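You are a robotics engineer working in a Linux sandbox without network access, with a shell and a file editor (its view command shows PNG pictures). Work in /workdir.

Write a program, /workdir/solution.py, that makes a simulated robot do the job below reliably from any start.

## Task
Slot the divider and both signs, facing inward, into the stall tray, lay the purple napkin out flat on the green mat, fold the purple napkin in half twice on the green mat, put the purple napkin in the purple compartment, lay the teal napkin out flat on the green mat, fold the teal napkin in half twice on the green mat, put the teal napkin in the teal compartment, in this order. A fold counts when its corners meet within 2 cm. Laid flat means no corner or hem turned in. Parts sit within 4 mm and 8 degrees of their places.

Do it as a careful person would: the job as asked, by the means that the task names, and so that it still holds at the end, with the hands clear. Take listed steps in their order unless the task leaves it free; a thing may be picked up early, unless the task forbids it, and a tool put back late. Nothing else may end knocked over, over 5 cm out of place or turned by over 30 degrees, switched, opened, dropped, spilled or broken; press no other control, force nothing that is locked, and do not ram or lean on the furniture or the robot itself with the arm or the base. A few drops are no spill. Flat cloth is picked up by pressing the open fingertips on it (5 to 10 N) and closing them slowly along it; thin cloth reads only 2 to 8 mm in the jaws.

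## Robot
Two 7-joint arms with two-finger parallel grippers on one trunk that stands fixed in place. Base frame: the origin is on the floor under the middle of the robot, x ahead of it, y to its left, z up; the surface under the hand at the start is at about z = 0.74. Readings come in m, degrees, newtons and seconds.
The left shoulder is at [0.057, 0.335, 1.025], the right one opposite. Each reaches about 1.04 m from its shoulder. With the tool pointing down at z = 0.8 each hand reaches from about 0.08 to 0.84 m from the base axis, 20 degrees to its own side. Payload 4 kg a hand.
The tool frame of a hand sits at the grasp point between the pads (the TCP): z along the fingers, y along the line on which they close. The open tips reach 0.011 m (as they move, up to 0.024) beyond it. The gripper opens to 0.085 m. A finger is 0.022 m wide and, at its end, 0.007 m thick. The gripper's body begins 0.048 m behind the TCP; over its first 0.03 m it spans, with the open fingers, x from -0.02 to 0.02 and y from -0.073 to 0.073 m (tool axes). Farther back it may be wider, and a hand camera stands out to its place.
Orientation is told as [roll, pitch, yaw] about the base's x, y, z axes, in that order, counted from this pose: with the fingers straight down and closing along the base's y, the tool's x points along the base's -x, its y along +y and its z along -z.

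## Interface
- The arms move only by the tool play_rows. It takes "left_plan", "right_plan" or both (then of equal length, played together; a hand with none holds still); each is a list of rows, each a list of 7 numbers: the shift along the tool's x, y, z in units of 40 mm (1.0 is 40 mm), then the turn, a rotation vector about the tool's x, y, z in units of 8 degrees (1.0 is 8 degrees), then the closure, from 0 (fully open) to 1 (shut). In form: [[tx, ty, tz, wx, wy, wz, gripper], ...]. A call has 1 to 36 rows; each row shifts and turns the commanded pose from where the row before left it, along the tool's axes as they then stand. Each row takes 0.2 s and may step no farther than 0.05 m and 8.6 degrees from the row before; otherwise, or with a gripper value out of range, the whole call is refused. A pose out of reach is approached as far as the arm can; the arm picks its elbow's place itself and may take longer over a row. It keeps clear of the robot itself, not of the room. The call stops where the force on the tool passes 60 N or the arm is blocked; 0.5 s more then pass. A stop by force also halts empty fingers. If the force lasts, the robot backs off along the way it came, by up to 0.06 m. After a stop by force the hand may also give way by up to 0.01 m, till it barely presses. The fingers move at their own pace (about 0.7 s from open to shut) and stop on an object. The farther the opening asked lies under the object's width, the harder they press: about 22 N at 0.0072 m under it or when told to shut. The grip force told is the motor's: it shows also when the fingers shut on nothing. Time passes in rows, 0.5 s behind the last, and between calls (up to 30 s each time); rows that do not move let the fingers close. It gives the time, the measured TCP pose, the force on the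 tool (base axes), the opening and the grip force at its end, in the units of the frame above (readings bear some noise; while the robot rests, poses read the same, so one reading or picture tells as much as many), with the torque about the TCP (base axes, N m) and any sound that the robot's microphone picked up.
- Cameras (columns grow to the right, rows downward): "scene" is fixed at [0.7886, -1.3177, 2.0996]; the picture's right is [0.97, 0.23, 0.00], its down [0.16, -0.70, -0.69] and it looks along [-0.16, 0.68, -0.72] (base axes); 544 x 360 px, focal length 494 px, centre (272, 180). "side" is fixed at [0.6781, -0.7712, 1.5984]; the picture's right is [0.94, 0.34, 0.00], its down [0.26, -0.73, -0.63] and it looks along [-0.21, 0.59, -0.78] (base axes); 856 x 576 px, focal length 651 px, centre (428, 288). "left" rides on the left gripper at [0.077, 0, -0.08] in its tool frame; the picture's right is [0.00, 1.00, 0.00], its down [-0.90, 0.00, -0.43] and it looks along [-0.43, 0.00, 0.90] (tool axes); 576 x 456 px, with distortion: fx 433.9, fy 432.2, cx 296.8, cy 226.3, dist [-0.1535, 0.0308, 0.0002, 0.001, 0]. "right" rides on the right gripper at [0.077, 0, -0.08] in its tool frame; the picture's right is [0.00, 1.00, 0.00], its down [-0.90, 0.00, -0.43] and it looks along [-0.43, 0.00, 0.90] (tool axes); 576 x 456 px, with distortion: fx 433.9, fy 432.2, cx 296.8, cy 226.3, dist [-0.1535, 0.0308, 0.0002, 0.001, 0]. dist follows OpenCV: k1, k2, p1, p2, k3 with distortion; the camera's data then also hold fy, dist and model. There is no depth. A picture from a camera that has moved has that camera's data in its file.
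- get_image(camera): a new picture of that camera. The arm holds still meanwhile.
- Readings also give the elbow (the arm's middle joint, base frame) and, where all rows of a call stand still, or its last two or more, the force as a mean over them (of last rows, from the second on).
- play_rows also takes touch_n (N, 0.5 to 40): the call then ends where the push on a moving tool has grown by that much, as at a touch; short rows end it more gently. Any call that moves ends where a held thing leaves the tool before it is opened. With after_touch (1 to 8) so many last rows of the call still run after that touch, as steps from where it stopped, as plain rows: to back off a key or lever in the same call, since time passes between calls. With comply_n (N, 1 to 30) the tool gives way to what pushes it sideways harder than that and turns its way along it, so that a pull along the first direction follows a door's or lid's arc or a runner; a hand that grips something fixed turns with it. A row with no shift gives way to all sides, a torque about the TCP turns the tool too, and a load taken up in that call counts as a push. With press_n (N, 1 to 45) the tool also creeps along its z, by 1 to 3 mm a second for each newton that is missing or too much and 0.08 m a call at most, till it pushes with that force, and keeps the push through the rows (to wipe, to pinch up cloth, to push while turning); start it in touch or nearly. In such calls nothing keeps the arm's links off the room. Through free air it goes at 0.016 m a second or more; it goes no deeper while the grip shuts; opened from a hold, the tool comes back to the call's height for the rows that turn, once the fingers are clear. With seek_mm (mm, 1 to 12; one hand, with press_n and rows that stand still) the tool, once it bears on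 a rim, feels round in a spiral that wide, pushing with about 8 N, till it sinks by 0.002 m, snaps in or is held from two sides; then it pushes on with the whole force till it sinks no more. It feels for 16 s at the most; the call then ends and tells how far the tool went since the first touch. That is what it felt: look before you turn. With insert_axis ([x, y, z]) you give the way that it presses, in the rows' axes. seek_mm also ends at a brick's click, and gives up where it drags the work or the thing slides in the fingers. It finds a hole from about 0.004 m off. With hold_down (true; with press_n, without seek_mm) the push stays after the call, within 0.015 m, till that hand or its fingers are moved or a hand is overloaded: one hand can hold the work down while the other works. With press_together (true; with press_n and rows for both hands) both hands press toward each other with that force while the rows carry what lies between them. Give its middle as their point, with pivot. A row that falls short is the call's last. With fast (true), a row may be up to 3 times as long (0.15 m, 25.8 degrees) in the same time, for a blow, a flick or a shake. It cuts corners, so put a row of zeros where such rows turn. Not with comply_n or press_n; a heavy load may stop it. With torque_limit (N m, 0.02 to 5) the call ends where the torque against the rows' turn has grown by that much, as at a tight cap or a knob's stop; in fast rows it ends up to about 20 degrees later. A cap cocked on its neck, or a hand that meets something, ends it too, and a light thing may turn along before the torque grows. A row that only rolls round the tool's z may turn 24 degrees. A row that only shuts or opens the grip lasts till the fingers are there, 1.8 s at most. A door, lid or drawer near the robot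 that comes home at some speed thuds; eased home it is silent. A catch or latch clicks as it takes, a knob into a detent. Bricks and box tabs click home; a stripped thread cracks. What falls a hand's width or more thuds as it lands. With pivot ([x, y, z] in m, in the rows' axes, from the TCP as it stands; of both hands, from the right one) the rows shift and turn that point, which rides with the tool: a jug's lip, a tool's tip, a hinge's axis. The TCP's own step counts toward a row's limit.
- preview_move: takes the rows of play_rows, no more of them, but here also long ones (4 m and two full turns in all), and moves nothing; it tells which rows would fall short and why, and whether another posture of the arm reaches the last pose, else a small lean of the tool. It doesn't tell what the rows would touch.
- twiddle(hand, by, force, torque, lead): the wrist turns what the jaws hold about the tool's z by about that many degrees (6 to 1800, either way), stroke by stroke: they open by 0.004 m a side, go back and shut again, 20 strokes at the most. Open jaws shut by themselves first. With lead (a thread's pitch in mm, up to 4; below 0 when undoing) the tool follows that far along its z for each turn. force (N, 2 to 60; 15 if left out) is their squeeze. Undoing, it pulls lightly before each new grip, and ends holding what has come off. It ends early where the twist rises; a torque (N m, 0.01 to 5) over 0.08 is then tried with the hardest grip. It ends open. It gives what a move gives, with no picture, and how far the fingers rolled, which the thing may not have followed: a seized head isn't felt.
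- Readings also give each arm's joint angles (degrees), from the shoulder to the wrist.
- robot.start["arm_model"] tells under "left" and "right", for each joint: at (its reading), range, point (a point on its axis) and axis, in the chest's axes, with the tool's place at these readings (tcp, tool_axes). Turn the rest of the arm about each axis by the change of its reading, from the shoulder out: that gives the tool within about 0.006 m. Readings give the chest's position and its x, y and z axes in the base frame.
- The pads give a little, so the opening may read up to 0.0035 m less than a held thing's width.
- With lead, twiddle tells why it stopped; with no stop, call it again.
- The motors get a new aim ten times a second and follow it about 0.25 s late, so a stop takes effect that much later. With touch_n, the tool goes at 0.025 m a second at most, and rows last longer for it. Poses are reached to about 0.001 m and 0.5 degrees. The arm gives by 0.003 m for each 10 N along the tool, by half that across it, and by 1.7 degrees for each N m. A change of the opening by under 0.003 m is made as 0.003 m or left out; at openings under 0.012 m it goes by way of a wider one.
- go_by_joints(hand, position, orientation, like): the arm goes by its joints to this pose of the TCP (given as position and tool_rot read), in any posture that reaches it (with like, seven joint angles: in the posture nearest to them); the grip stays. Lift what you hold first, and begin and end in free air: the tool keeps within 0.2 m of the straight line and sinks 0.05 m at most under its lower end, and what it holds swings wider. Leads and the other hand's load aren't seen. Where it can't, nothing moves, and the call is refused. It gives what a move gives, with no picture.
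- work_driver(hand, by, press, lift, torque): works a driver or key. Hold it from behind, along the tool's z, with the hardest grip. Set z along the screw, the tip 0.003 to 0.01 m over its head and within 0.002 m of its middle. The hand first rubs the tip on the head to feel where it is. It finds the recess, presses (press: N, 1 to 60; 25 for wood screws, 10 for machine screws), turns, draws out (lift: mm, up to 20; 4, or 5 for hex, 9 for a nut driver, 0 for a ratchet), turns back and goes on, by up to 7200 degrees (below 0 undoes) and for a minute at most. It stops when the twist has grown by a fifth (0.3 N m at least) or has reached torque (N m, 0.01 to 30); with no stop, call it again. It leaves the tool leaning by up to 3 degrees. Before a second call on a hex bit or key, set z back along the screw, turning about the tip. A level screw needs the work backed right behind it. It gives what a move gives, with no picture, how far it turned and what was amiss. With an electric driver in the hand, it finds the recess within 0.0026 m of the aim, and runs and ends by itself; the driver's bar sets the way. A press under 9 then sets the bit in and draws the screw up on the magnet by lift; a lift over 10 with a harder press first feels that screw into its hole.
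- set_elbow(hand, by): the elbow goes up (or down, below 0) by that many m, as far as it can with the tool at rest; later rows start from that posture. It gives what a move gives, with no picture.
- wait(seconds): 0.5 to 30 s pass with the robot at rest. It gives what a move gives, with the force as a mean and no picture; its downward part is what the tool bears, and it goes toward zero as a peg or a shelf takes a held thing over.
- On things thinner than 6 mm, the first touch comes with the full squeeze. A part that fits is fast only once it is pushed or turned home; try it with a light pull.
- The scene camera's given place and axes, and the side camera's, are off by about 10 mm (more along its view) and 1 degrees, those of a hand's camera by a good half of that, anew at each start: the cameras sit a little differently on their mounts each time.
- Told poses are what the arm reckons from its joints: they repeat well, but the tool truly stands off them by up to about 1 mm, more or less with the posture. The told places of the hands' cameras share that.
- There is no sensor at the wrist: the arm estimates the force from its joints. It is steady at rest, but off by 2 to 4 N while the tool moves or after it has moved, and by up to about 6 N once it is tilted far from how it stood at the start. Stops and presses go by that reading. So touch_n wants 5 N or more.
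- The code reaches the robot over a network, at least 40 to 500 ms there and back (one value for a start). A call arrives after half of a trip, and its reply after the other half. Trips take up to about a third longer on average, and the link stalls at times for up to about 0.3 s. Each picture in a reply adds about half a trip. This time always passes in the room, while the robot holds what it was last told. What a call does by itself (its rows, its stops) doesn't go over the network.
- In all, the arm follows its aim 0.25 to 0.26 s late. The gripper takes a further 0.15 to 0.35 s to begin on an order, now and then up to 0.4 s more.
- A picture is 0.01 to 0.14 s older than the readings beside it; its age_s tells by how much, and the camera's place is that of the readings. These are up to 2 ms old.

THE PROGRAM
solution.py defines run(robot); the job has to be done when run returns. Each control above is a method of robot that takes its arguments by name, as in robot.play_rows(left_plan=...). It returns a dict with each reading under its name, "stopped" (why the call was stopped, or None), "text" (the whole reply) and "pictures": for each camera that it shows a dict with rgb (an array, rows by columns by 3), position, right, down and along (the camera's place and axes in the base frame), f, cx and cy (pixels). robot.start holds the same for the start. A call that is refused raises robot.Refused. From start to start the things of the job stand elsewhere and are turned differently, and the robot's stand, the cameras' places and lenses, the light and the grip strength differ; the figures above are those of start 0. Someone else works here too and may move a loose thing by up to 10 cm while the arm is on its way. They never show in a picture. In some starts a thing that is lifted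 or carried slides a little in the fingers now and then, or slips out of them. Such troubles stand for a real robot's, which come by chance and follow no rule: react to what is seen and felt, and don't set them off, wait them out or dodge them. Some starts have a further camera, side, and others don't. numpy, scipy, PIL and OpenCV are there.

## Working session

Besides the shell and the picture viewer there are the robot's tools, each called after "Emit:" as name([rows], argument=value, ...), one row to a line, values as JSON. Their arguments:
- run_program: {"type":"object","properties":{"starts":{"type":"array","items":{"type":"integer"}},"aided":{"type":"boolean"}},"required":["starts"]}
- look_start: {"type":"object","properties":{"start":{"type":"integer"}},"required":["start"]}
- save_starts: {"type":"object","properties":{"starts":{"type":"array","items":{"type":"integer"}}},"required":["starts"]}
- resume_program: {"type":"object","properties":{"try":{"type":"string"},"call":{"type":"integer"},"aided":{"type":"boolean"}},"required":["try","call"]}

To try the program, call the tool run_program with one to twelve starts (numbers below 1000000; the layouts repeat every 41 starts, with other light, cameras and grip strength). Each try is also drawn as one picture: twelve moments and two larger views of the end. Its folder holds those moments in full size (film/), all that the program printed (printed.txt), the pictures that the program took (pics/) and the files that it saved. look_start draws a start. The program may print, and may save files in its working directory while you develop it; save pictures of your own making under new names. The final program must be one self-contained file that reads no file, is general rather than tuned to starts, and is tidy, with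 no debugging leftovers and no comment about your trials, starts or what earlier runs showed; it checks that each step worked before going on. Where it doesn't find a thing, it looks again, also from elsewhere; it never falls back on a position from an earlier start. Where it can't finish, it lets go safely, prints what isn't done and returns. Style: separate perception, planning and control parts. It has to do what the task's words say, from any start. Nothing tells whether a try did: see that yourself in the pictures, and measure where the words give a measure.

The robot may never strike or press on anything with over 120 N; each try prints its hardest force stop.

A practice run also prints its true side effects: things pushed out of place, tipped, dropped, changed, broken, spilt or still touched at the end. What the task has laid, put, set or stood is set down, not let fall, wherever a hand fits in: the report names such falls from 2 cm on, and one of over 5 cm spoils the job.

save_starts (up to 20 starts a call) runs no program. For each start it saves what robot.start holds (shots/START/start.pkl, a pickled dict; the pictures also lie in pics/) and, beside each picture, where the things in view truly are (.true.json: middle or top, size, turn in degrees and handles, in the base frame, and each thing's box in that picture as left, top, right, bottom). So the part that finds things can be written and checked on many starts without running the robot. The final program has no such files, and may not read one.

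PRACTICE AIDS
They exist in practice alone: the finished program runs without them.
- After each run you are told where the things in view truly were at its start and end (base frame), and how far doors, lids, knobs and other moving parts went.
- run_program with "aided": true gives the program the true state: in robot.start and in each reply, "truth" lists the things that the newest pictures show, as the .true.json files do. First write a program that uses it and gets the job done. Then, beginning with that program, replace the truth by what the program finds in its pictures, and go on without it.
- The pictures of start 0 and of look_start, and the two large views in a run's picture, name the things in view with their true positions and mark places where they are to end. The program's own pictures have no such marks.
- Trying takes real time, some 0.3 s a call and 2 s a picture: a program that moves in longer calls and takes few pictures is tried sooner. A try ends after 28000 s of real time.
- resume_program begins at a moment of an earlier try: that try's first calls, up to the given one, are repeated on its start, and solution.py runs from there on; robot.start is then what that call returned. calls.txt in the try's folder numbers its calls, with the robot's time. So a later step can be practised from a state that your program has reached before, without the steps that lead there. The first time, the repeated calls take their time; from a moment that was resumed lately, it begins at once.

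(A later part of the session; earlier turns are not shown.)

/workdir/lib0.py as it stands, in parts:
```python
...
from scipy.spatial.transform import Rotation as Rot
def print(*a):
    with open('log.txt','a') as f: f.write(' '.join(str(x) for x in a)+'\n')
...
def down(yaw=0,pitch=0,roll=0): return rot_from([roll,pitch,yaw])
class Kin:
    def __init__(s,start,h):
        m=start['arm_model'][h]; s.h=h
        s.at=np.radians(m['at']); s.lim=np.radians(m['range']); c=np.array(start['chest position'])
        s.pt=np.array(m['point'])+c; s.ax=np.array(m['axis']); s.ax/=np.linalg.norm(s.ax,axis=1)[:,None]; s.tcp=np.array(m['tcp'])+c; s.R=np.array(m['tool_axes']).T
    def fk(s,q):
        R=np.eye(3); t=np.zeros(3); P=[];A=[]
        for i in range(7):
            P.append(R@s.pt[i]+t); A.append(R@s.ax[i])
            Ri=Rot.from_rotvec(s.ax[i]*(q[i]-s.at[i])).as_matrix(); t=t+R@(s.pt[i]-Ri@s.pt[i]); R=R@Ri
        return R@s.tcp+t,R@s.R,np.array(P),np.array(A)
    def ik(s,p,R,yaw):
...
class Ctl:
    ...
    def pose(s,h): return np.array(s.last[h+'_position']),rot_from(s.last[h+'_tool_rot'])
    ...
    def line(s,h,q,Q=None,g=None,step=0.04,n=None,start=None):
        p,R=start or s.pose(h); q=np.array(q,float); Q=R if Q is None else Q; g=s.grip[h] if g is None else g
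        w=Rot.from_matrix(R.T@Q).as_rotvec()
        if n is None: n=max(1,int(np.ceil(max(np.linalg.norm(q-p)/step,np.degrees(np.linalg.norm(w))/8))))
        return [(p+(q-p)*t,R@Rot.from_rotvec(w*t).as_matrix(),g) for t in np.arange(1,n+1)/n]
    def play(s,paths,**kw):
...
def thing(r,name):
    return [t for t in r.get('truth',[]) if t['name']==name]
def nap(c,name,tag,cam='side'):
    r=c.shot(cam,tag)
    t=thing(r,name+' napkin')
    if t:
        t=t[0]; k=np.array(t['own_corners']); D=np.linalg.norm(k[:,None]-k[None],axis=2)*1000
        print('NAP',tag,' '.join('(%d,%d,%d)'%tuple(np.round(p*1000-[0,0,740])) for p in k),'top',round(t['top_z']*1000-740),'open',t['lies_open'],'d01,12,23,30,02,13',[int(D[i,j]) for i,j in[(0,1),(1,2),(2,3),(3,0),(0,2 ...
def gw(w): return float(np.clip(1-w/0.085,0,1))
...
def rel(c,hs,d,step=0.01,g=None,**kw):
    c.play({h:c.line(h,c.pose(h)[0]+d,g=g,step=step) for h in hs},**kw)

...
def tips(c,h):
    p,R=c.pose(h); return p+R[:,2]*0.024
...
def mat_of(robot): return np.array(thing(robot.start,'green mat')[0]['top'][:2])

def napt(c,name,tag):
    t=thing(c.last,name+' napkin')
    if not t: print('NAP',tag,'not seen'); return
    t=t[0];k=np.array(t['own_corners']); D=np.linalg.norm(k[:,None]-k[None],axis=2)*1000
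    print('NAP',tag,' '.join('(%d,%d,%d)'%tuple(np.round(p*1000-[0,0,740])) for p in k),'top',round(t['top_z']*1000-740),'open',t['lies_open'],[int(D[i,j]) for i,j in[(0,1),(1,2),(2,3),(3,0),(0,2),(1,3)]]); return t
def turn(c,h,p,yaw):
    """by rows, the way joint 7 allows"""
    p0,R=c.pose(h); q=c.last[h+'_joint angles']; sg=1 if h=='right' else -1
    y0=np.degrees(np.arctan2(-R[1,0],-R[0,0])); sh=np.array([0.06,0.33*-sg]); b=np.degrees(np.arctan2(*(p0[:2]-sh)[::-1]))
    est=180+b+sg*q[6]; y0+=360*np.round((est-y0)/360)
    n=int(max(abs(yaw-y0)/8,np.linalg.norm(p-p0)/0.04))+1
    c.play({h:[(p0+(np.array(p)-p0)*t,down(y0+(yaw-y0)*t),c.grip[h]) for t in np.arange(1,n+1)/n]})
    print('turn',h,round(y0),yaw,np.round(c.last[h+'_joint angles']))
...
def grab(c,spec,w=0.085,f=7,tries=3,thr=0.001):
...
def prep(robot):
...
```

```bash
cd /workdir && cat ex7.py; cat ex8.py; cat last.sh; cat mont.py; cat shots/0/pics/*side*.true.json | head -150
```

```text
def run(robot):
    c=Ctl(robot); s=start_no(robot); m=mat_of(robot)
    tl,ins,xo,w2,f={0:(20,0.115,0,0.085,7),2:(20,0.115,0.03,0.085,7),6:(10,0.10,-0.03,0.085,7),7:(30,0.125,0.045,0.085,7),12:(20,0.115,0,0.085,5),16:(20,0.09,0,0.065,5)}[s]
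    t=thing(robot.start,'purple napkin')[0]; a=np.array(t['centre'][:2])
    turn(c,'right',[m[0],m[1]-0.35,0.95],90)
    turn(c,'left',[a[0],a[1]-0.1,0.95],270)
    slide(c,'left',a+[0,-0.126],m+[-0.01,-0.126],down(270))
    c.go('left',[m[0],m[1]+0.2,0.9])
    t=napt(c,'purple','d0'); x,y,_=t['centre']
    H=['left','right']; c.yaw={'left':270,'right':90}
    if not grab(c,{'left':([x,y+ins],down(270)),'right':([x,y-ins],down(90))},f=f): return
    napt(c,'purple','d1')
    lay(c,H,(1,0),'d',back=0.09,tl=tl)
    c.play({'left':c.line('left',[m[0],m[1]+0.35,0.95],down(270)),'right':c.line('right',[m[0]-0.02,m[1],0.92],down(180),0)})
    t=nap(c,'purple','d5','right')
    k=np.array(t['own_corners']); x=k[:,0].mean()+0.068+xo; y=k[:,1].mean()
    H=['right']; c.yaw={'right':180}
    ok=grab(c,{'right':([x,y],down(180))},w2,f)
    nap(c,'purple','e1','right')
    if not ok: return
    lay(c,H,(0,-1),'e',back=0.09,tl=tl)
    c.go('right',[x-0.03,y,0.88],down(180),0)
    t=nap(c,'purple','e5','right')
def run(robot):
    c,s,m,t=prep(robot); x,y,_=t['centre']
    ang,a,b,w,share={0:(0,0.035,0.012,0.05,0),2:(0,0.05,0.012,0.07,0),6:(45,0.035,0.035,0.07,1),7:(45,0.025,0.025,0.06,1),12:(90,0.012,0.045,0.06,1),16:(0,0.025,0.012,0.05,0)}[s]
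    H=['left','right']; c.yaw={'left':270-ang,'right':90+ang}
    r=np.radians(ang)
    ok=plough(c,{h:([x-0.14+a,y+sg*(0.14-b)],[np.cos(r),-sg*np.sin(r)],down(c.yaw[h])) for h,sg in zip(H,(1,-1))},w,share=share)
    nap(c,'purple','f1','left')
    x0=tips(c,'left')[0]; D=x+0.14-a-x0-0.005
    curve(c,H,[(0.012,0,0.04,I)],step=0.008); nap(c,'purple','f2','left'); print([c.last[h+'_grip_width'] for h in H])
    D-=0.012
    curve(c,H,[(D*0.2,0,0.08,I),(D*0.5,0,0.09,tilt('y',10)),(D*0.8,0,0.06,tilt('y',20)),(D,0,0.008,tilt('y',30))],step=0.01); nap(c,'purple','f3','left')
    rel(c,H,[0,0,0],g=gw(0.03)); nap(c,'purple','f4','left')
    rel(c,H,[0.02,0,0.04])
    c.play({h:c.line(h,c.pose(h)[0]+[-0.03,0,0.05],down(c.yaw[h])) for h in H})
    c.play({'left':c.line('left',[m[0],m[1]+0.35,0.95],down(270)),'right':c.line('right',[m[0]+0.02,m[1],0.92],down(180),0)})
    nap(c,'purple','f5','right')
n=$(ls runs | tail -1 | cut -c1-3); date
for d in $(ls -d runs/${n}_* | sort -V); do echo == $d; cut -c1-170 $d/log.txt | grep -Ev "${1:-^(turn|slide|touch|jump)}" | sed 's/d01,12,23,30,02,13//'; done
import sys,cv2,numpy as np
def mont(files,out,cols=3,scale=1.0,labels=None):
    ims=[cv2.imread(f) if isinstance(f,str) else f for f in files]
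    h=max(i.shape[0] for i in ims); w=max(i.shape[1] for i in ims)
    h=int(h*scale); w=int(w*scale)
    rows=(len(ims)+cols-1)//cols
    M=np.zeros((rows*h,cols*w,3),np.uint8)
    for k,i in enumerate(ims):
        s=min(h/i.shape[0],w/i.shape[1])
        j=cv2.resize(i,(int(i.shape[1]*s),int(i.shape[0]*s)),interpolation=cv2.INTER_AREA if s<1 else cv2.INTER_CUBIC)
        lab=labels[k] if labels else (files[k][-28:] if isinstance(files[k],str) else str(k))
        cv2.putText(j,lab,(3,14),0,0.45,(0,0,0),3);cv2.putText(j,lab,(3,14),0,0.45,(0,255,255),1)
        r,c=divmod(k,cols); M[r*h:r*h+j.shape[0],c*w:c*w+j.shape[1]]=j
    cv2.imwrite(out,M)
if __name__=='__main__':
    mont(sys.argv[4:],sys.argv[1],int(sys.argv[2]),float(sys.argv[3]))
{"time_s": 0.0, "things": [{"name": "plywood divider", "centre": [0.717, -0.116, 0.767], "size": [0.183, 0.004, 0.044], "yaw": -87.0, "tilt": 0, "foot_top_z": [0.745, 0.789], "box": [571, 268, 593, 369]}, {"name": "stall sign", "centre": [0.671, -0.07, 0.776], "size": [0.072, 0.002, 0.06], "yaw": -87.0, "tilt": 0, "foot_top_z": [0.746, 0.806], "box": [554, 263, 566, 308]}, {"name": "stall sign", "centre": [0.675, -0.166, 0.776], "size": [0.072, 0.002, 0.06], "yaw": -87.0, "tilt": 0, "foot_top_z": [0.746, 0.806], "box": [543, 307, 556, 358]}, {"name": "purple napkin", "centre": [0.42, 0.29, 0.74], "corners": [[0.28, 0.43, 0.74], [0.28, 0.15, 0.74], [0.56, 0.15, 0.74], [0.56, 0.43, 0.74]], "top_z": 0.74, "own_corners": [[0.28, 0.43, 0.74], [0.28, 0.15, 0.74], [0.56, 0.15, 0.74], [0.56, 0.43, 0.74]], "lies_open": 1.0, "box": [388, 90, 554, 199]}, {"name": "green mat", "top": [0.45, -0.035, 0.74], "size": [0.44, 0.36], "yaw": -90.0}, {"name": "purple compartment", "top": [0.38, -0.37, 0.745], "size": [0.182, 0.183], "yaw": -90.0}, {"name":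 "teal napkin", "centre": [0.72, 0.29, 0.74], "corners": [[0.58, 0.43, 0.74], [0.58, 0.15, 0.74], [0.86, 0.15, 0.74], [0.86, 0.43, 0.74]], "top_z": 0.74, "own_corners": [[0.58, 0.43, 0.74], [0.58, 0.15, 0.74], [0.86, 0.15, 0.74], [0.86, 0.43, 0.74]], "lies_open": 1.0, "box": [534, 117, 696, 237]}, {"name": "teal compartment", "top": [0.571, -0.37, 0.745], "size": [0.182, 0.183], "yaw": -90.0}, {"name": "stall tray", "centre": [0.485, -0.37, 0.757], "size": [0.196, 0.406, 0.034], "yaw": -90.0, "tilt": 0, "foot_top_z": [0.74, 0.774], "box": [227, 318, 542, 530]}]}
```

View /workdir/start0/pics/000_side.png

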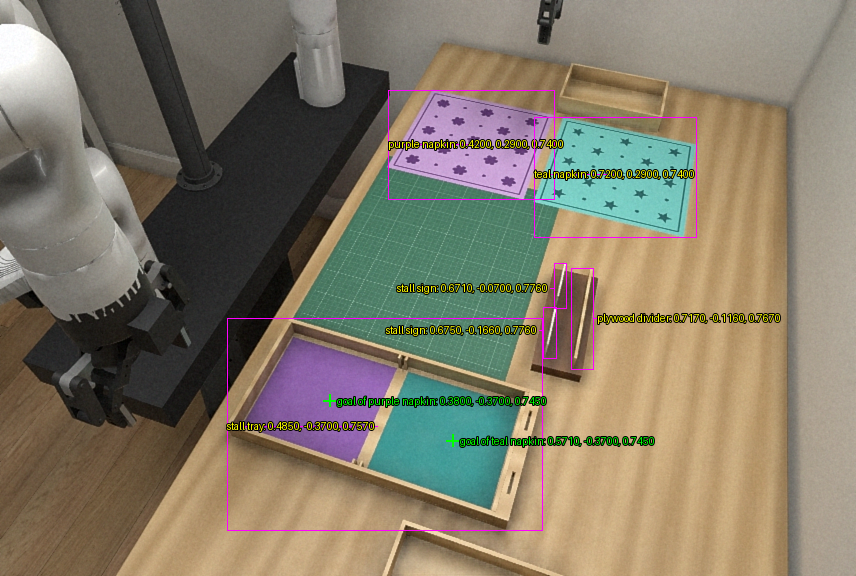

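```bash
cd /workdir && ls runs/010_start7 runs/010_start7/film; cat runs/010_start7/log.txt | cut -c1-200; python3 mont.py v/a.jpg 3 0.6 runs/010_start7/d2.png runs/010_start7/d4.png runs/010_start7/d5.png runs/010_start7/e2.png runs/010_start7/e4.png runs/010_start7/e5.png
```

```text
runs/010_start7:
calls.txt
d2.pkl
d2.png
d4.pkl
d4.png
d5.pkl
d5.png
e1.pkl
e1.png
e2.pkl
e2.png
e4.pkl
e4.png
e5.pkl
e5.png
film
film.png
log.txt
pics
printed.txt
solution.py

runs/010_start7/film:
00_0s.png
01_8s.png
02_27s.png
03_35s.png
04_45s.png
05_55s.png
06_67s.png
07_72s.png
08_78s.png
09_84s.png
10_97s.png
11_99s.png
turn right 360 90 [  4.  12.  16. 113.  -4.  56. -76.]
turn left 0 270 [  26.   11.    3.  114.   -1.   56. -113.]
slide0 [0.3703, 0.1638, 0.7517] [-1.5, 1.8, 5.7]
slide1 [0.3898, -0.1606, 0.7518] [0.3, 2.7, 5.5]
NAP d0 (249,105,0) (250,-175,0) (530,-174,0) (529,106,0) top 0 open 1.0 [280, 280, 280, 280, 395, 395]
touch [(0.7517, 7.3), (0.7523, 6.3)]
close 45.2 [(0.0017, 0.7651, 7.0), (0.0017, 0.7655, 6.5)]
NAP d1 (292,104,0) (292,-174,0) (488,-174,0) (487,105,0) top 14 open 0.73 [277, 196, 279, 195, 340, 340]
NAP d2 (301,103,31) (307,-170,33) (316,-172,26) (312,105,30) top 144 open 0.11 d01,12,23,30,02,13 [273, 11, 277, 11, 275, 275]
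L 0.109 [0.0017, 0.0017]
NAP d3 (345,105,0) (341,-173,4) (335,-171,0) (349,107,0) top 106 open 0.16 [278, 7, 278, 4, 276, 280]
NAP d4 (343,106,1) (342,-173,1) (335,-170,0) (346,108,0) top 18 open 0.37 d01,12,23,30,02,13 [279, 7, 278, 3, 276, 281]
NAP dopen (343,106,1) (342,-173,1) (336,-171,0) (346,108,0) top 22 open 0.37 [279, 6, 279, 3, 277, 281]
NAP d5 (343,106,1) (342,-173,1) (336,-171,0) (346,108,0) top 15 open 0.42 d01,12,23,30,02,13 [279, 6, 279, 3, 277, 281]
touch [(0.752, 7.9)]
close 78.4 [(0.0017, 0.7655, 6.3)]
NAP e1 (389,91,0) (385,-157,1) (369,-164,2) (384,90,0) top 40 open 0.33 d01,12,23,30,02,13 [248, 17, 254, 5, 255, 247]
[83] r [0.4545, 0.0588, 0.8945] [0.3, 0.0, 179.8] F [-0.7, -1.8, -1.4] w 0.0017 err 0.0046 
NAP e2 (396,88,18) (394,21,21) (375,29,1) (374,84,17) top 166 open 0.13 d01,12,23,30,02,13 [67, 28, 57, 22, 64, 66]
L 0.134 [0.0017]
NAP e3 (390,29,14) (401,-36,3) (374,-12,0) (370,17,10) top 154 open 0.12 [66, 36, 30, 23, 46, 61]
NAP e4 (390,40,13) (399,-40,0) (373,-12,0) (373,30,6) top 43 open 0.17 d01,12,23,30,02,13 [81, 38, 42, 20, 56, 74]
NAP eopen (391,38,9) (400,-42,0) (375,-14,1) (376,29,5) top 43 open 0.18 [81, 37, 43, 17, 54, 75]
NAP e5 (394,37,8) (400,-43,0) (376,-14,1) (378,29,5) top 43 open 0.18 d01,12,23,30,02,13 [80, 37, 43, 18, 54, 75]
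```

View /workdir/v/a.jpg

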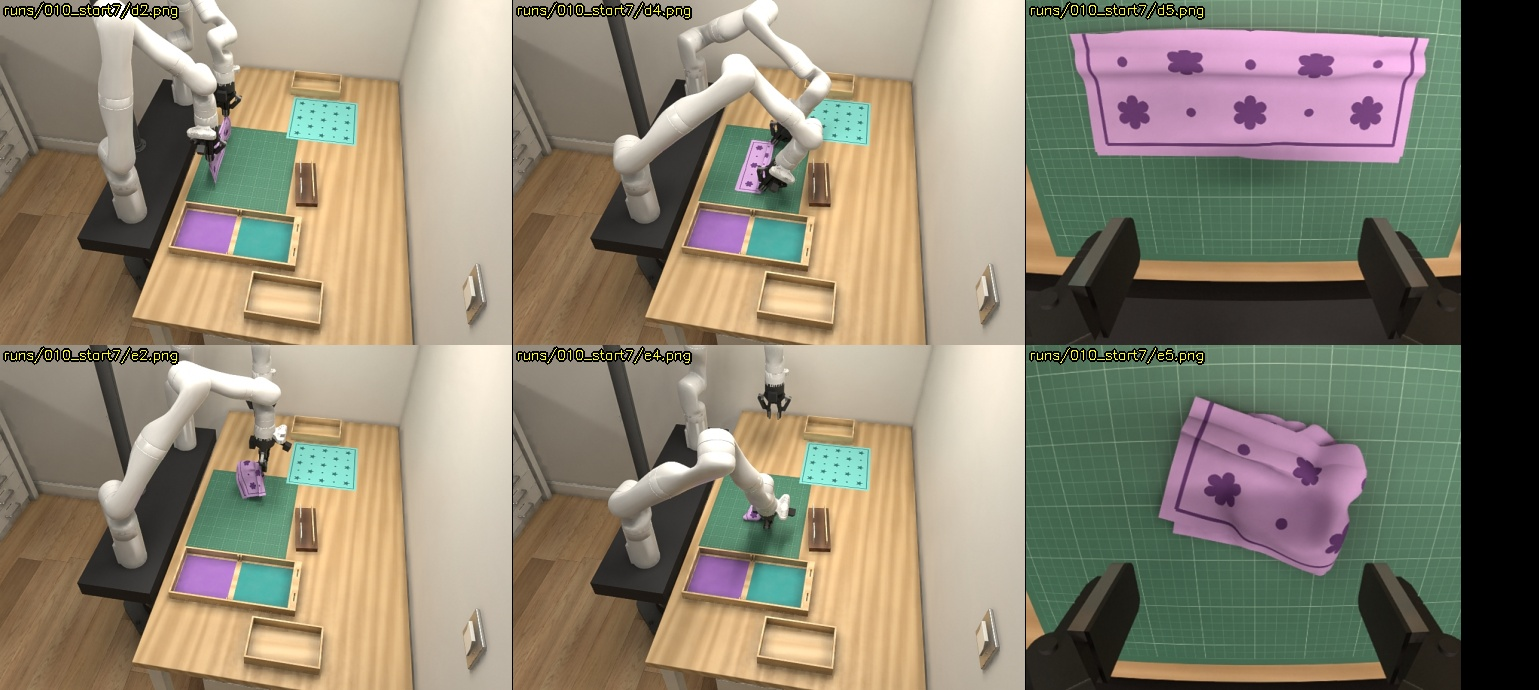

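```bash
cd /workdir && cat > reach.py <<'E'
exec(open('lib0.py').read().replace("def print(*a)","def _p(*a)"))
st=pickle.load(open('shots/0/start.pkl','rb'))
for h in('left','right'):
    m=st['arm_model'][h]; print(h,m['range']); print(np.round(Kin(st,h).fk(np.zeros(7))[2],3))
K={h:Kin(st,h) for h in('left','right')}
def T(d,a): return Rot.from_rotvec(np.cross([0,0,1],[*d,0])*np.radians(a)).as_matrix()
for mx,my in[(.40,-.085),(.45,-.035),(.40,.215),(.45,.1)]:
  print('mat',mx,my)
  for name,d,off,yaws,pts in[('+x',(1,0),0.09,(270,90),((0,.11),(0,-.11))),('-x',(-1,0),-0.04,(270,90),((0,.11),(0,-.11))),('-x2',(-1,0),-0.04,(270,90),((0,.055),(0,-.055))),('-y Lfar',(0,-1),0,(180,180),((.11,-.1),(-.11,-.1))),('-y Rfar',(0,-1),0,(180,180),((-.11,-.1),(.11,-.1))),('+y Lfar',(0,1),0,(180,180),((.11,.1),(-.11,.1))),('+y Rfar',(0,1),0,(180,180),((-.11,.1),(.11,.1)))]:
    out=[]
    for h,yaw,pt in zip(('left','right'),yaws,pts):
        best=-1
        for a in range(0,75,5):
            R=T(d,a)@down(yaw); tip=np.array([mx+off+pt[0],my+pt[1],0.75])
            q,e=K[h].ik(tip-R[:,2]*0.024,R,yaw)
            if e>0.002: break
            best=a; qb=q
        out.append((best,np.round(qb).astype(int).tolist()))
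    print('  ',name,out)
E
python3 reach.py
```

```text
left [[-175.0, 175.0], [-126.0, 126.0], [-175.0, 175.0], [2.0, 145.0], [-175.0, 175.0], [-117.0, 117.0], [-175.0, 175.0]]
[[0.06  0.33  0.896]
 [0.06  0.335 1.025]
 [0.06  0.342 1.235]
 [0.06  0.335 1.445]
 [0.06  0.329 1.654]
 [0.06  0.329 1.76 ]
 [0.06  0.329 1.927]]
right [[-175.0, 175.0], [-126.0, 126.0], [-175.0, 175.0], [2.0, 145.0], [-175.0, 175.0], [-117.0, 117.0], [-175.0, 175.0]]
[[ 0.06  -0.33   0.896]
 [ 0.06  -0.335  1.025]
 [ 0.06  -0.342  1.235]
 [ 0.06  -0.335  1.445]
 [ 0.06  -0.329  1.654]
 [ 0.06  -0.329  1.76 ]
 [ 0.06  -0.329  1.927]]
mat 0.4 -0.085
   +x [(40, [25, 79, 0, 28, -17, 109, -115]), (50, [11, 80, 0, 35, -9, 114, -101])]
   -x [(70, [138, 96, 59, 128, -31, 4, -175]), (15, [37, 31, 7, 143, -32, -8, -89])]
   -x2 [(70, [137, 97, 65, 119, -29, 14, -175]), (25, [50, 36, 0, 144, -50, -25, -89])]
   -y Lfar [(10, [52, 80, 0, 13, 6, 95, -52]), (15, [-6, 34, -26, 145, -35, 0, 18])]
   -y Rfar [(30, [71, 79, 0, 24, 10, 106, -71]), (70, [-21, 70, 0, 94, -65, 76, 75])]
   +y Lfar [(70, [0, 69, 0, 100, -86, 70, 79]), (60, [70, 80, 0, 44, 19, 113, -72])]
   +y Rfar [(70, [0, 77, 0, 138, 78, -74, -54]), (40, [51, 81, 0, 25, 25, 106, -51])]
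mat 0.45 -0.035
   +x [(35, [21, 79, 0, 25, -12, 108, -111]), (40, [15, 81, 0, 25, -10, 113, -106])]
   -x [(70, [82, 74, 0, 134, -73, -76, -118]), (35, [49, 43, 0, 145, -42, -40, -99])]
   -x2 [(70, [83, 70, 0, 125, -78, -72, -106]), (70, [81, 75, 0, 136, -72, -78, -122])]
   -y Lfar [(10, [46, 78, 0, 19, 7, 91, -47]), (70, [-23, 71, 0, 127, -74, 64, 108])]
   -y Rfar [(35, [67, 78, 0, 28, 14, 106, -67]), (70, [-13, 72, 0, 87, -70, 76, 69])]
   +y Lfar [(70, [-6, 71, 0, 90, -78, 73, 70]), (50, [67, 82, 0, 30, 19, 114, -66])]
   +y Rfar [(70, [-10, 72, 0, 130, -88, 68, 113]), (25, [47, 85, 0, 8, 17, 106, -45])]
mat 0.4 0.215
   +x [(50, [0, 77, 0, 42, 0, 111, -90]), (25, [37, 77, 0, 25, -15, 98, -127])]
   -x [(10, [1, 30, 0, 144, 1, -4, -92]), (70, [134, 99, 71, 105, -27, 25, -175])]
   -x2 [(10, [17, 30, 5, 143, 1, -2, -104]), (70, [131, 100, 75, 94, -27, 34, -175])]
   -y Lfar [(70, [49, 91, 0, 29, 43, 117, -51]), (70, [30, 73, 0, 133, 55, -84, -67])]
   -y Rfar [(70, [66, 76, 0, 72, 23, 100, -77]), (70, [16, 70, 0, 97, -101, 67, 76])]
   +y Lfar [(70, [-34, 73, 0, 81, -52, 85, 69]), (5, [71, 74, 0, 27, 2, 84, -71])]
   +y Rfar [(-1, [71, 74, 0, 27, 2, 84, -71]), (-1, [71, 74, 0, 27, 2, 84, -71])]
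mat 0.45 0.1
   +x [(40, [10, 77, 0, 33, -7, 109, -100]), (30, [26, 79, 0, 22, -13, 105, -117])]
   -x [(20, [27, 33, 1, 141, -35, -15, -81]), (70, [128, 94, 59, 125, -63, -3, -138])]
   -x2 [(30, [43, 39, 0, 143, -41, -31, -92]), (70, [129, 96, 65, 116, -25, 9, -175])]
   -y Lfar [(35, [46, 81, 0, 22, 24, 103, -46]), (70, [-2, 73, -6, 130, 80, -66, -65])]
   -y Rfar [(60, [66, 81, 0, 42, 23, 113, -68]), (70, [2, 71, 0, 90, -85, 71, 70])]
   +y Lfar [(70, [-20, 73, 0, 83, -64, 80, 67]), (25, [67, 81, 0, 17, 10, 106, -67])]
   +y Rfar [(70, [-33, 69, 0, 122, -61, 64, 100]), (0, [47, 80, 0, 12, 0, 88, -47])]
```

```bash
cd /workdir && python3 - <<'E'
import json,glob,pickle,numpy as np
for s in range(43):
    T={}
    for f in glob.glob(f'shots/{s}/pics/*.true.json'):
        for t in json.load(open(f))['things']: T.setdefault(t['name'],t)
    st=pickle.load(open(f'shots/{s}/start.pkl','rb'))
    m=np.array(T['green mat']['top'][:2]); d=T.get('plywood divider')
    print(s,m,np.round(np.array(T['purple napkin']['centre'][:2])-m,3),np.round(np.array(T['teal napkin']['centre'][:2])-m,3),'div',d and np.round(np.array(d['centre'][:2])-m,3),d and d['yaw'],np.round(st['chest position'],3))
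E
```

```text
0 [ 0.45  -0.035] [-0.03   0.325] [0.27  0.325] div [ 0.267 -0.081] -87.0 [ 0.    -0.     1.025]
1 [ 0.4   -0.035] [-0.03   0.325] [0.27  0.325] div [ 0.262 -0.106] -115.0 [-0.    -0.     1.025]
2 [ 0.4   -0.035] [-0.03   0.325] [0.27  0.325] div [ 0.257 -0.076] -81.0 [-0.     0.     1.025]
3 [ 0.4   -0.035] [-0.03   0.325] [0.27  0.325] div [ 0.265 -0.071] -82.0 [-0.     0.     1.025]
4 [0.4   0.065] [-0.03   0.325] [0.27  0.325] div [ 0.262 -0.062] -88.0 [-0.     0.     1.025]
5 [0.45  0.015] [-0.03   0.325] [0.27  0.325] div [ 0.261 -0.06 ] -85.0 [-0.    -0.     1.025]
6 [ 0.4   -0.035] [-0.03   0.325] [0.27  0.325] div [ 0.262 -0.069] -91.0 [-0.    -0.     1.025]
7 [ 0.4   -0.035] [-0.03   0.325] [0.27  0.325] div [ 0.257 -0.061] -82.0 [-0.     0.     1.025]
8 [0.45  0.015] [-0.03   0.325] [0.27  0.325] div [ 0.265 -0.071] -96.0 [-0.    -0.     1.025]
9 [0.45  0.015] [-0.03   0.325] [0.27  0.325] div [ 0.263 -0.073] -89.0 [ 0.    -0.     1.025]
10 [ 0.45  -0.085] [-0.03   0.325] [0.27  0.325] div [ 0.262 -0.094] -104.0 [0.    0.    1.025]
11 [ 0.4   -0.035] [-0.015  0.331] [0.27  0.325] div [ 0.258 -0.078] -85.0 [0.    0.    1.025]
12 [ 0.4   -0.035] [-0.03   0.325] [0.27  0.325] div [ 0.257 -0.082] -96.0 [-0.    -0.     1.025]
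13 [0.4   0.065] [-0.03   0.325] [0.27  0.325] div [ 0.267 -0.073] -96.0 [0.    0.    1.025]
14 [0.4   0.065] [-0.03   0.325] [0.27  0.325] div [ 0.263 -0.062] -86.0 [ 0.    -0.     1.025]
15 [0.4   0.015] [-0.03   0.325] [0.27  0.325] div [ 0.263 -0.065] -104.0 [-0.     0.     1.025]
16 [ 0.45  -0.035] [-0.03   0.325] [0.27  0.325] div [ 0.262 -0.06 ] -90.0 [-0.     0.     1.025]
17 [ 0.4   -0.035] [-0.03   0.325] [0.27  0.325] div [ 0.262 -0.089] -103.0 [-0.    -0.     1.025]
18 [0.45  0.215] [-0.03   0.325] [0.27  0.325] div [ 0.262 -0.06 ] -90.0 [0.    0.    1.025]
19 [0.45  0.015] [-0.03   0.325] [0.27  0.325] div [ 0.263 -0.078] -90.0 [-0.    -0.     1.025]
20 [0.45  0.015] [-0.03   0.325] [0.27  0.325] div [ 0.258 -0.071] -84.0 [-0.    -0.     1.025]
21 [0.45  0.015] [-0.03   0.325] [0.27  0.325] div [ 0.262 -0.077] -90.0 [-0.    -0.     1.025]
22 [ 0.45  -0.085] [-0.017  0.325] [0.27  0.325] div [ 0.265 -0.062] -87.0 [0.    0.    1.025]
23 [0.4   0.015] [-0.018  0.332] [0.27  0.325] div [ 0.262 -0.06 ] -90.0 [0.    0.    1.025]
24 [ 0.4   -0.035] [-0.03   0.325] [0.27  0.325] div [ 0.264 -0.073] -95.0 [-0.    -0.     1.025]
25 [ 0.4   -0.035] [-0.04   0.327] [0.27  0.325] div [ 0.259 -0.066] -97.0 [-0.     0.     1.025]
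26 [0.45  0.015] [-0.03   0.325] [0.27  0.325] div [ 0.26  -0.061] -89.0 [0.    0.    1.025]
27 [0.4   0.065] [-0.03   0.325] [0.27  0.325] div [ 0.259 -0.063] -93.0 [-0.    -0.     1.025]
28 [0.45  0.015] [-0.053  0.318] [0.27  0.325] div [ 0.268 -0.067] -95.0 [0.    0.    1.025]
29 [0.4   0.065] [-0.03   0.325] [0.27  0.325] div [ 0.262 -0.06 ] -90.0 [ 0.    -0.     1.025]
30 [ 0.4   -0.035] [-0.03   0.325] [0.27  0.325] div [ 0.262 -0.06 ] -90.0 [ 0.    -0.     1.025]
31 [0.4   0.065] [-0.03   0.325] [0.27  0.325] div [ 0.262 -0.06 ] -90.0 [-0.     0.     1.025]
32 [ 0.4   -0.035] [-0.03   0.325] [0.27  0.325] div [ 0.262 -0.06 ] -90.0 [-0.    -0.     1.025]
33 [ 0.4   -0.035] [-0.03   0.325] [0.27  0.325] div [ 0.262 -0.06 ] -90.0 [-0.     0.     1.025]
34 [ 0.4   -0.035] [-0.03   0.325] [0.27  0.325] div [ 0.262 -0.06 ] -90.0 [0.    0.    1.025]
35 [ 0.4   -0.035] [-0.03   0.325] [0.27  0.325] div [ 0.262 -0.06 ] -90.0 [ 0.    -0.     1.025]
36 [ 0.4   -0.035] [-0.03   0.325] [0.27  0.325] div [ 0.262 -0.06 ] -90.0 [-0.    -0.     1.025]
37 [ 0.4   -0.035] [-0.03   0.325] [0.27  0.325] div [ 0.262 -0.06 ] -90.0 [-0.     0.     1.025]
38 [ 0.4   -0.035] [-0.03   0.325] [0.27  0.325] div [ 0.262 -0.06 ] -90.0 [-0.    -0.     1.025]
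39 [ 0.4   -0.035] [-0.03   0.325] [0.27  0.325] div [ 0.262 -0.06 ] -90.0 [-0.    -0.     1.025]
40 [ 0.4   -0.035] [-0.03   0.325] [0.27  0.325] div [ 0.262 -0.06 ] -90.0 [ 0.    -0.     1.025]
41 [ 0.45  -0.035] [-0.03   0.325] [0.27  0.325] div [ 0.267 -0.081] -87.0 [ 0.    -0.     1.025]
42 [ 0.4   -0.035] [-0.03   0.325] [0.27  0.325] div [ 0.262 -0.106] -115.0 [0.    0.    1.025]
```

```bash
cd /workdir && cat >> lib0.py <<'E'

# ---- general two-hand folding
def lean(d,a): return Rot.from_rotvec(np.cross([0,0,1],[d[0],d[1],0])*np.radians(a)).as_matrix()
def curve2(c,base,keys,step=0.010,**kw):
    """keys: (dxy, z of the tips over the table, lean matrix[, g]) from where the tips are"""
    hs=list(base); P={}
    for h in hs:
        t0=tips(c,h); P[h]=[(t0,c.pose(h)[1])]+[(np.array([t0[0]+k[0][0],t0[1]+k[0][1],0.74+k[1]]),k[2]@base[h]) for k in keys]
    out={h:[] for h in hs}
    for i in range(len(keys)):
        n=max(len(c.line(h,*P[h][i+1],step=step,start=P[h][i])) for h in hs)
        g=keys[i][3] if len(keys[i])>3 else None
        for h in hs: out[h]+=[(p-R[:,2]*0.024,R,g_) for p,R,g_ in c.line(h,*P[h][i+1],g=g,n=n,start=P[h][i])]
    c.play(out,**kw)
def over(c,spec,z=0.86,wide=0.05):
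    """spec: hand -> (xy, yaw). go there, first a little farther apart"""
    hs=list(spec); mid=np.mean([spec[h][0] for h in hs],0)
    for h in sorted(hs,key=lambda h:np.linalg.norm(c.pose(h)[0][:2]-mid)):
        sg=1 if h=='left' else -1
        turn(c,h,np.array([spec[h][0][0],mid[1]+sg*0.22,0.93]),spec[h][1])
    c.play({h:c.line(h,[*(spec[h][0]+(spec[h][0]-mid)/max(1e-6,np.linalg.norm(spec[h][0]-mid))*wide),z],g=0) for h in hs})
def lay2(c,base,d,tag,name,back=0.09,tl=25,rv=1,L=0.108,cam='left',drag=0.06):
    d=np.array(d,float); H=list(base); K=lambda s,z,a,*g:(d*s,z,lean(d,a),*g)
    curve2(c,base,[K(0,0.05,0),K(-back,0.135,0)]); t=nap(c,name,tag+'2')
    print('L',round(0.135-(min(k[2] for k in t['own_corners'])-0.74),3),[c.last[h+'_grip_width'] for h in H])
    curve2(c,base,[K(0,L+0.006,0),K(0.07,L-0.014,tl/2)],step=0.008); napt(c,name,tag+'3')
    curve2(c,base,[K(drag*0.6,0.045,tl*0.8),K(drag,0.008,tl)],step=0.008); nap(c,name,tag+'4',cam)
    if rv==1:
        rel(c,H,[0,0,0],g=gw(0.03)); nap(c,name,tag+'5',cam)
        rel(c,H,[*(d*0.03),0.03])
    if rv==2:
        rel(c,H,[0,0,0],g=gw(0.014)); nap(c,name,tag+'5',cam)
        rel(c,H,[*(d*0.05),0.0],step=0.006)
    if rv==3:
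        rel(c,H,[0,0,0],g=gw(0.03)); nap(c,name,tag+'5',cam)
        curve2(c,base,[K(0.01,0.005,0),K(0.06,0.005,0)],step=0.006)
    nap(c,name,tag+'6',cam)
    curve2(c,base,[K(0,0.04,tl/2),K(0,0.12,0)],step=0.03)
def park(c,m):
    c.play({'left':c.line('left',c.pose('left')[0]+[0,0.22,0.08]),'right':c.line('right',c.pose('right')[0]+[0,-0.22,0.08])})
def inspect(c,name,tag):
    t=thing(c.last,name+' napkin'); k=np.array(t[0]['centre'][:2]) if t else mat_of(c.r)
    turn(c,'right',np.array([k[0]-0.0,k[1],0.93]),180); rel(c,['right'],[0,0,0],g=0)
    return nap(c,name,tag,'right')
E
cat > ex9.py <<'E'
def run(robot):
    c,s,m,t=prep(robot); x,y,_=t['centre']; n='purple'; ctr=np.array([x,y])
    seq,rv,w2,sep,spl={0:('A',1,.085,.055,0),2:('A',2,.085,.05,5),7:('A',3,.07,.05,8),12:('A',2,.06,.05,0),16:('A',3,.085,.045,10),5:('A',1,.07,.045,5),
      6:('C',1,.085,.055,0),3:('C',2,.085,.05,5),8:('C',3,.07,.05,8),4:('C',2,.06,.05,0),9:('C',3,.085,.045,10),15:('C',1,.07,.045,5)}[s]
    if seq=='A':
        d=np.array([0,1.]); e=np.array([1.,0]); spec={'left':(ctr+e*0.118,180),'right':(ctr-e*0.118,180)}
    else:
        d=np.array([1.,0]); e=np.array([0,1.]); spec={'left':(ctr+e*0.118,270),'right':(ctr-e*0.118,90)}
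    over(c,spec,wide=0)
    base={h:down(spec[h][1]) for h in spec}
    if not grab(c,{h:(spec[h][0],base[h]) for h in spec},f=6): return
    napt(c,n,'d1')
    lay2(c,base,d,'d',n,rv=rv,back=0.09 if seq=='A' else 0.11)
    park(c,m); t=inspect(c,n,'d7')
    k=np.array(t['own_corners'])[:,:2]; ctr=k.mean(0)+d*0.062
    if seq=='A':
        d2=np.array([1.,0]); spec={'left':(ctr+d*sep,270),'right':(ctr-d*sep,90)}; sp={'left':d,'right':-d}
    else:
        d2=np.array([0,-1.]); spec={'left':(ctr+d*sep,180),'right':(ctr-d*sep,360)}; sp={'left':d,'right':-d}
    over(c,spec)
    base={h:lean(sp[h],spl)@down(spec[h][1]) for h in spec}
    if not grab(c,{h:(spec[h][0]+sp[h]*0.012*np.radians(spl),base[h]) for h in spec},w2,f=6): return
    nap(c,n,'e1','left')
    lay2(c,base,d2,'e',n,rv=rv,L=0.108+(0.085-w2)/2.5,tl=20,back=0.11)
    park(c,m); inspect(c,n,'e7')
E
cat lib0.py ex9.py > solution.py
```

```text
(no output)
```

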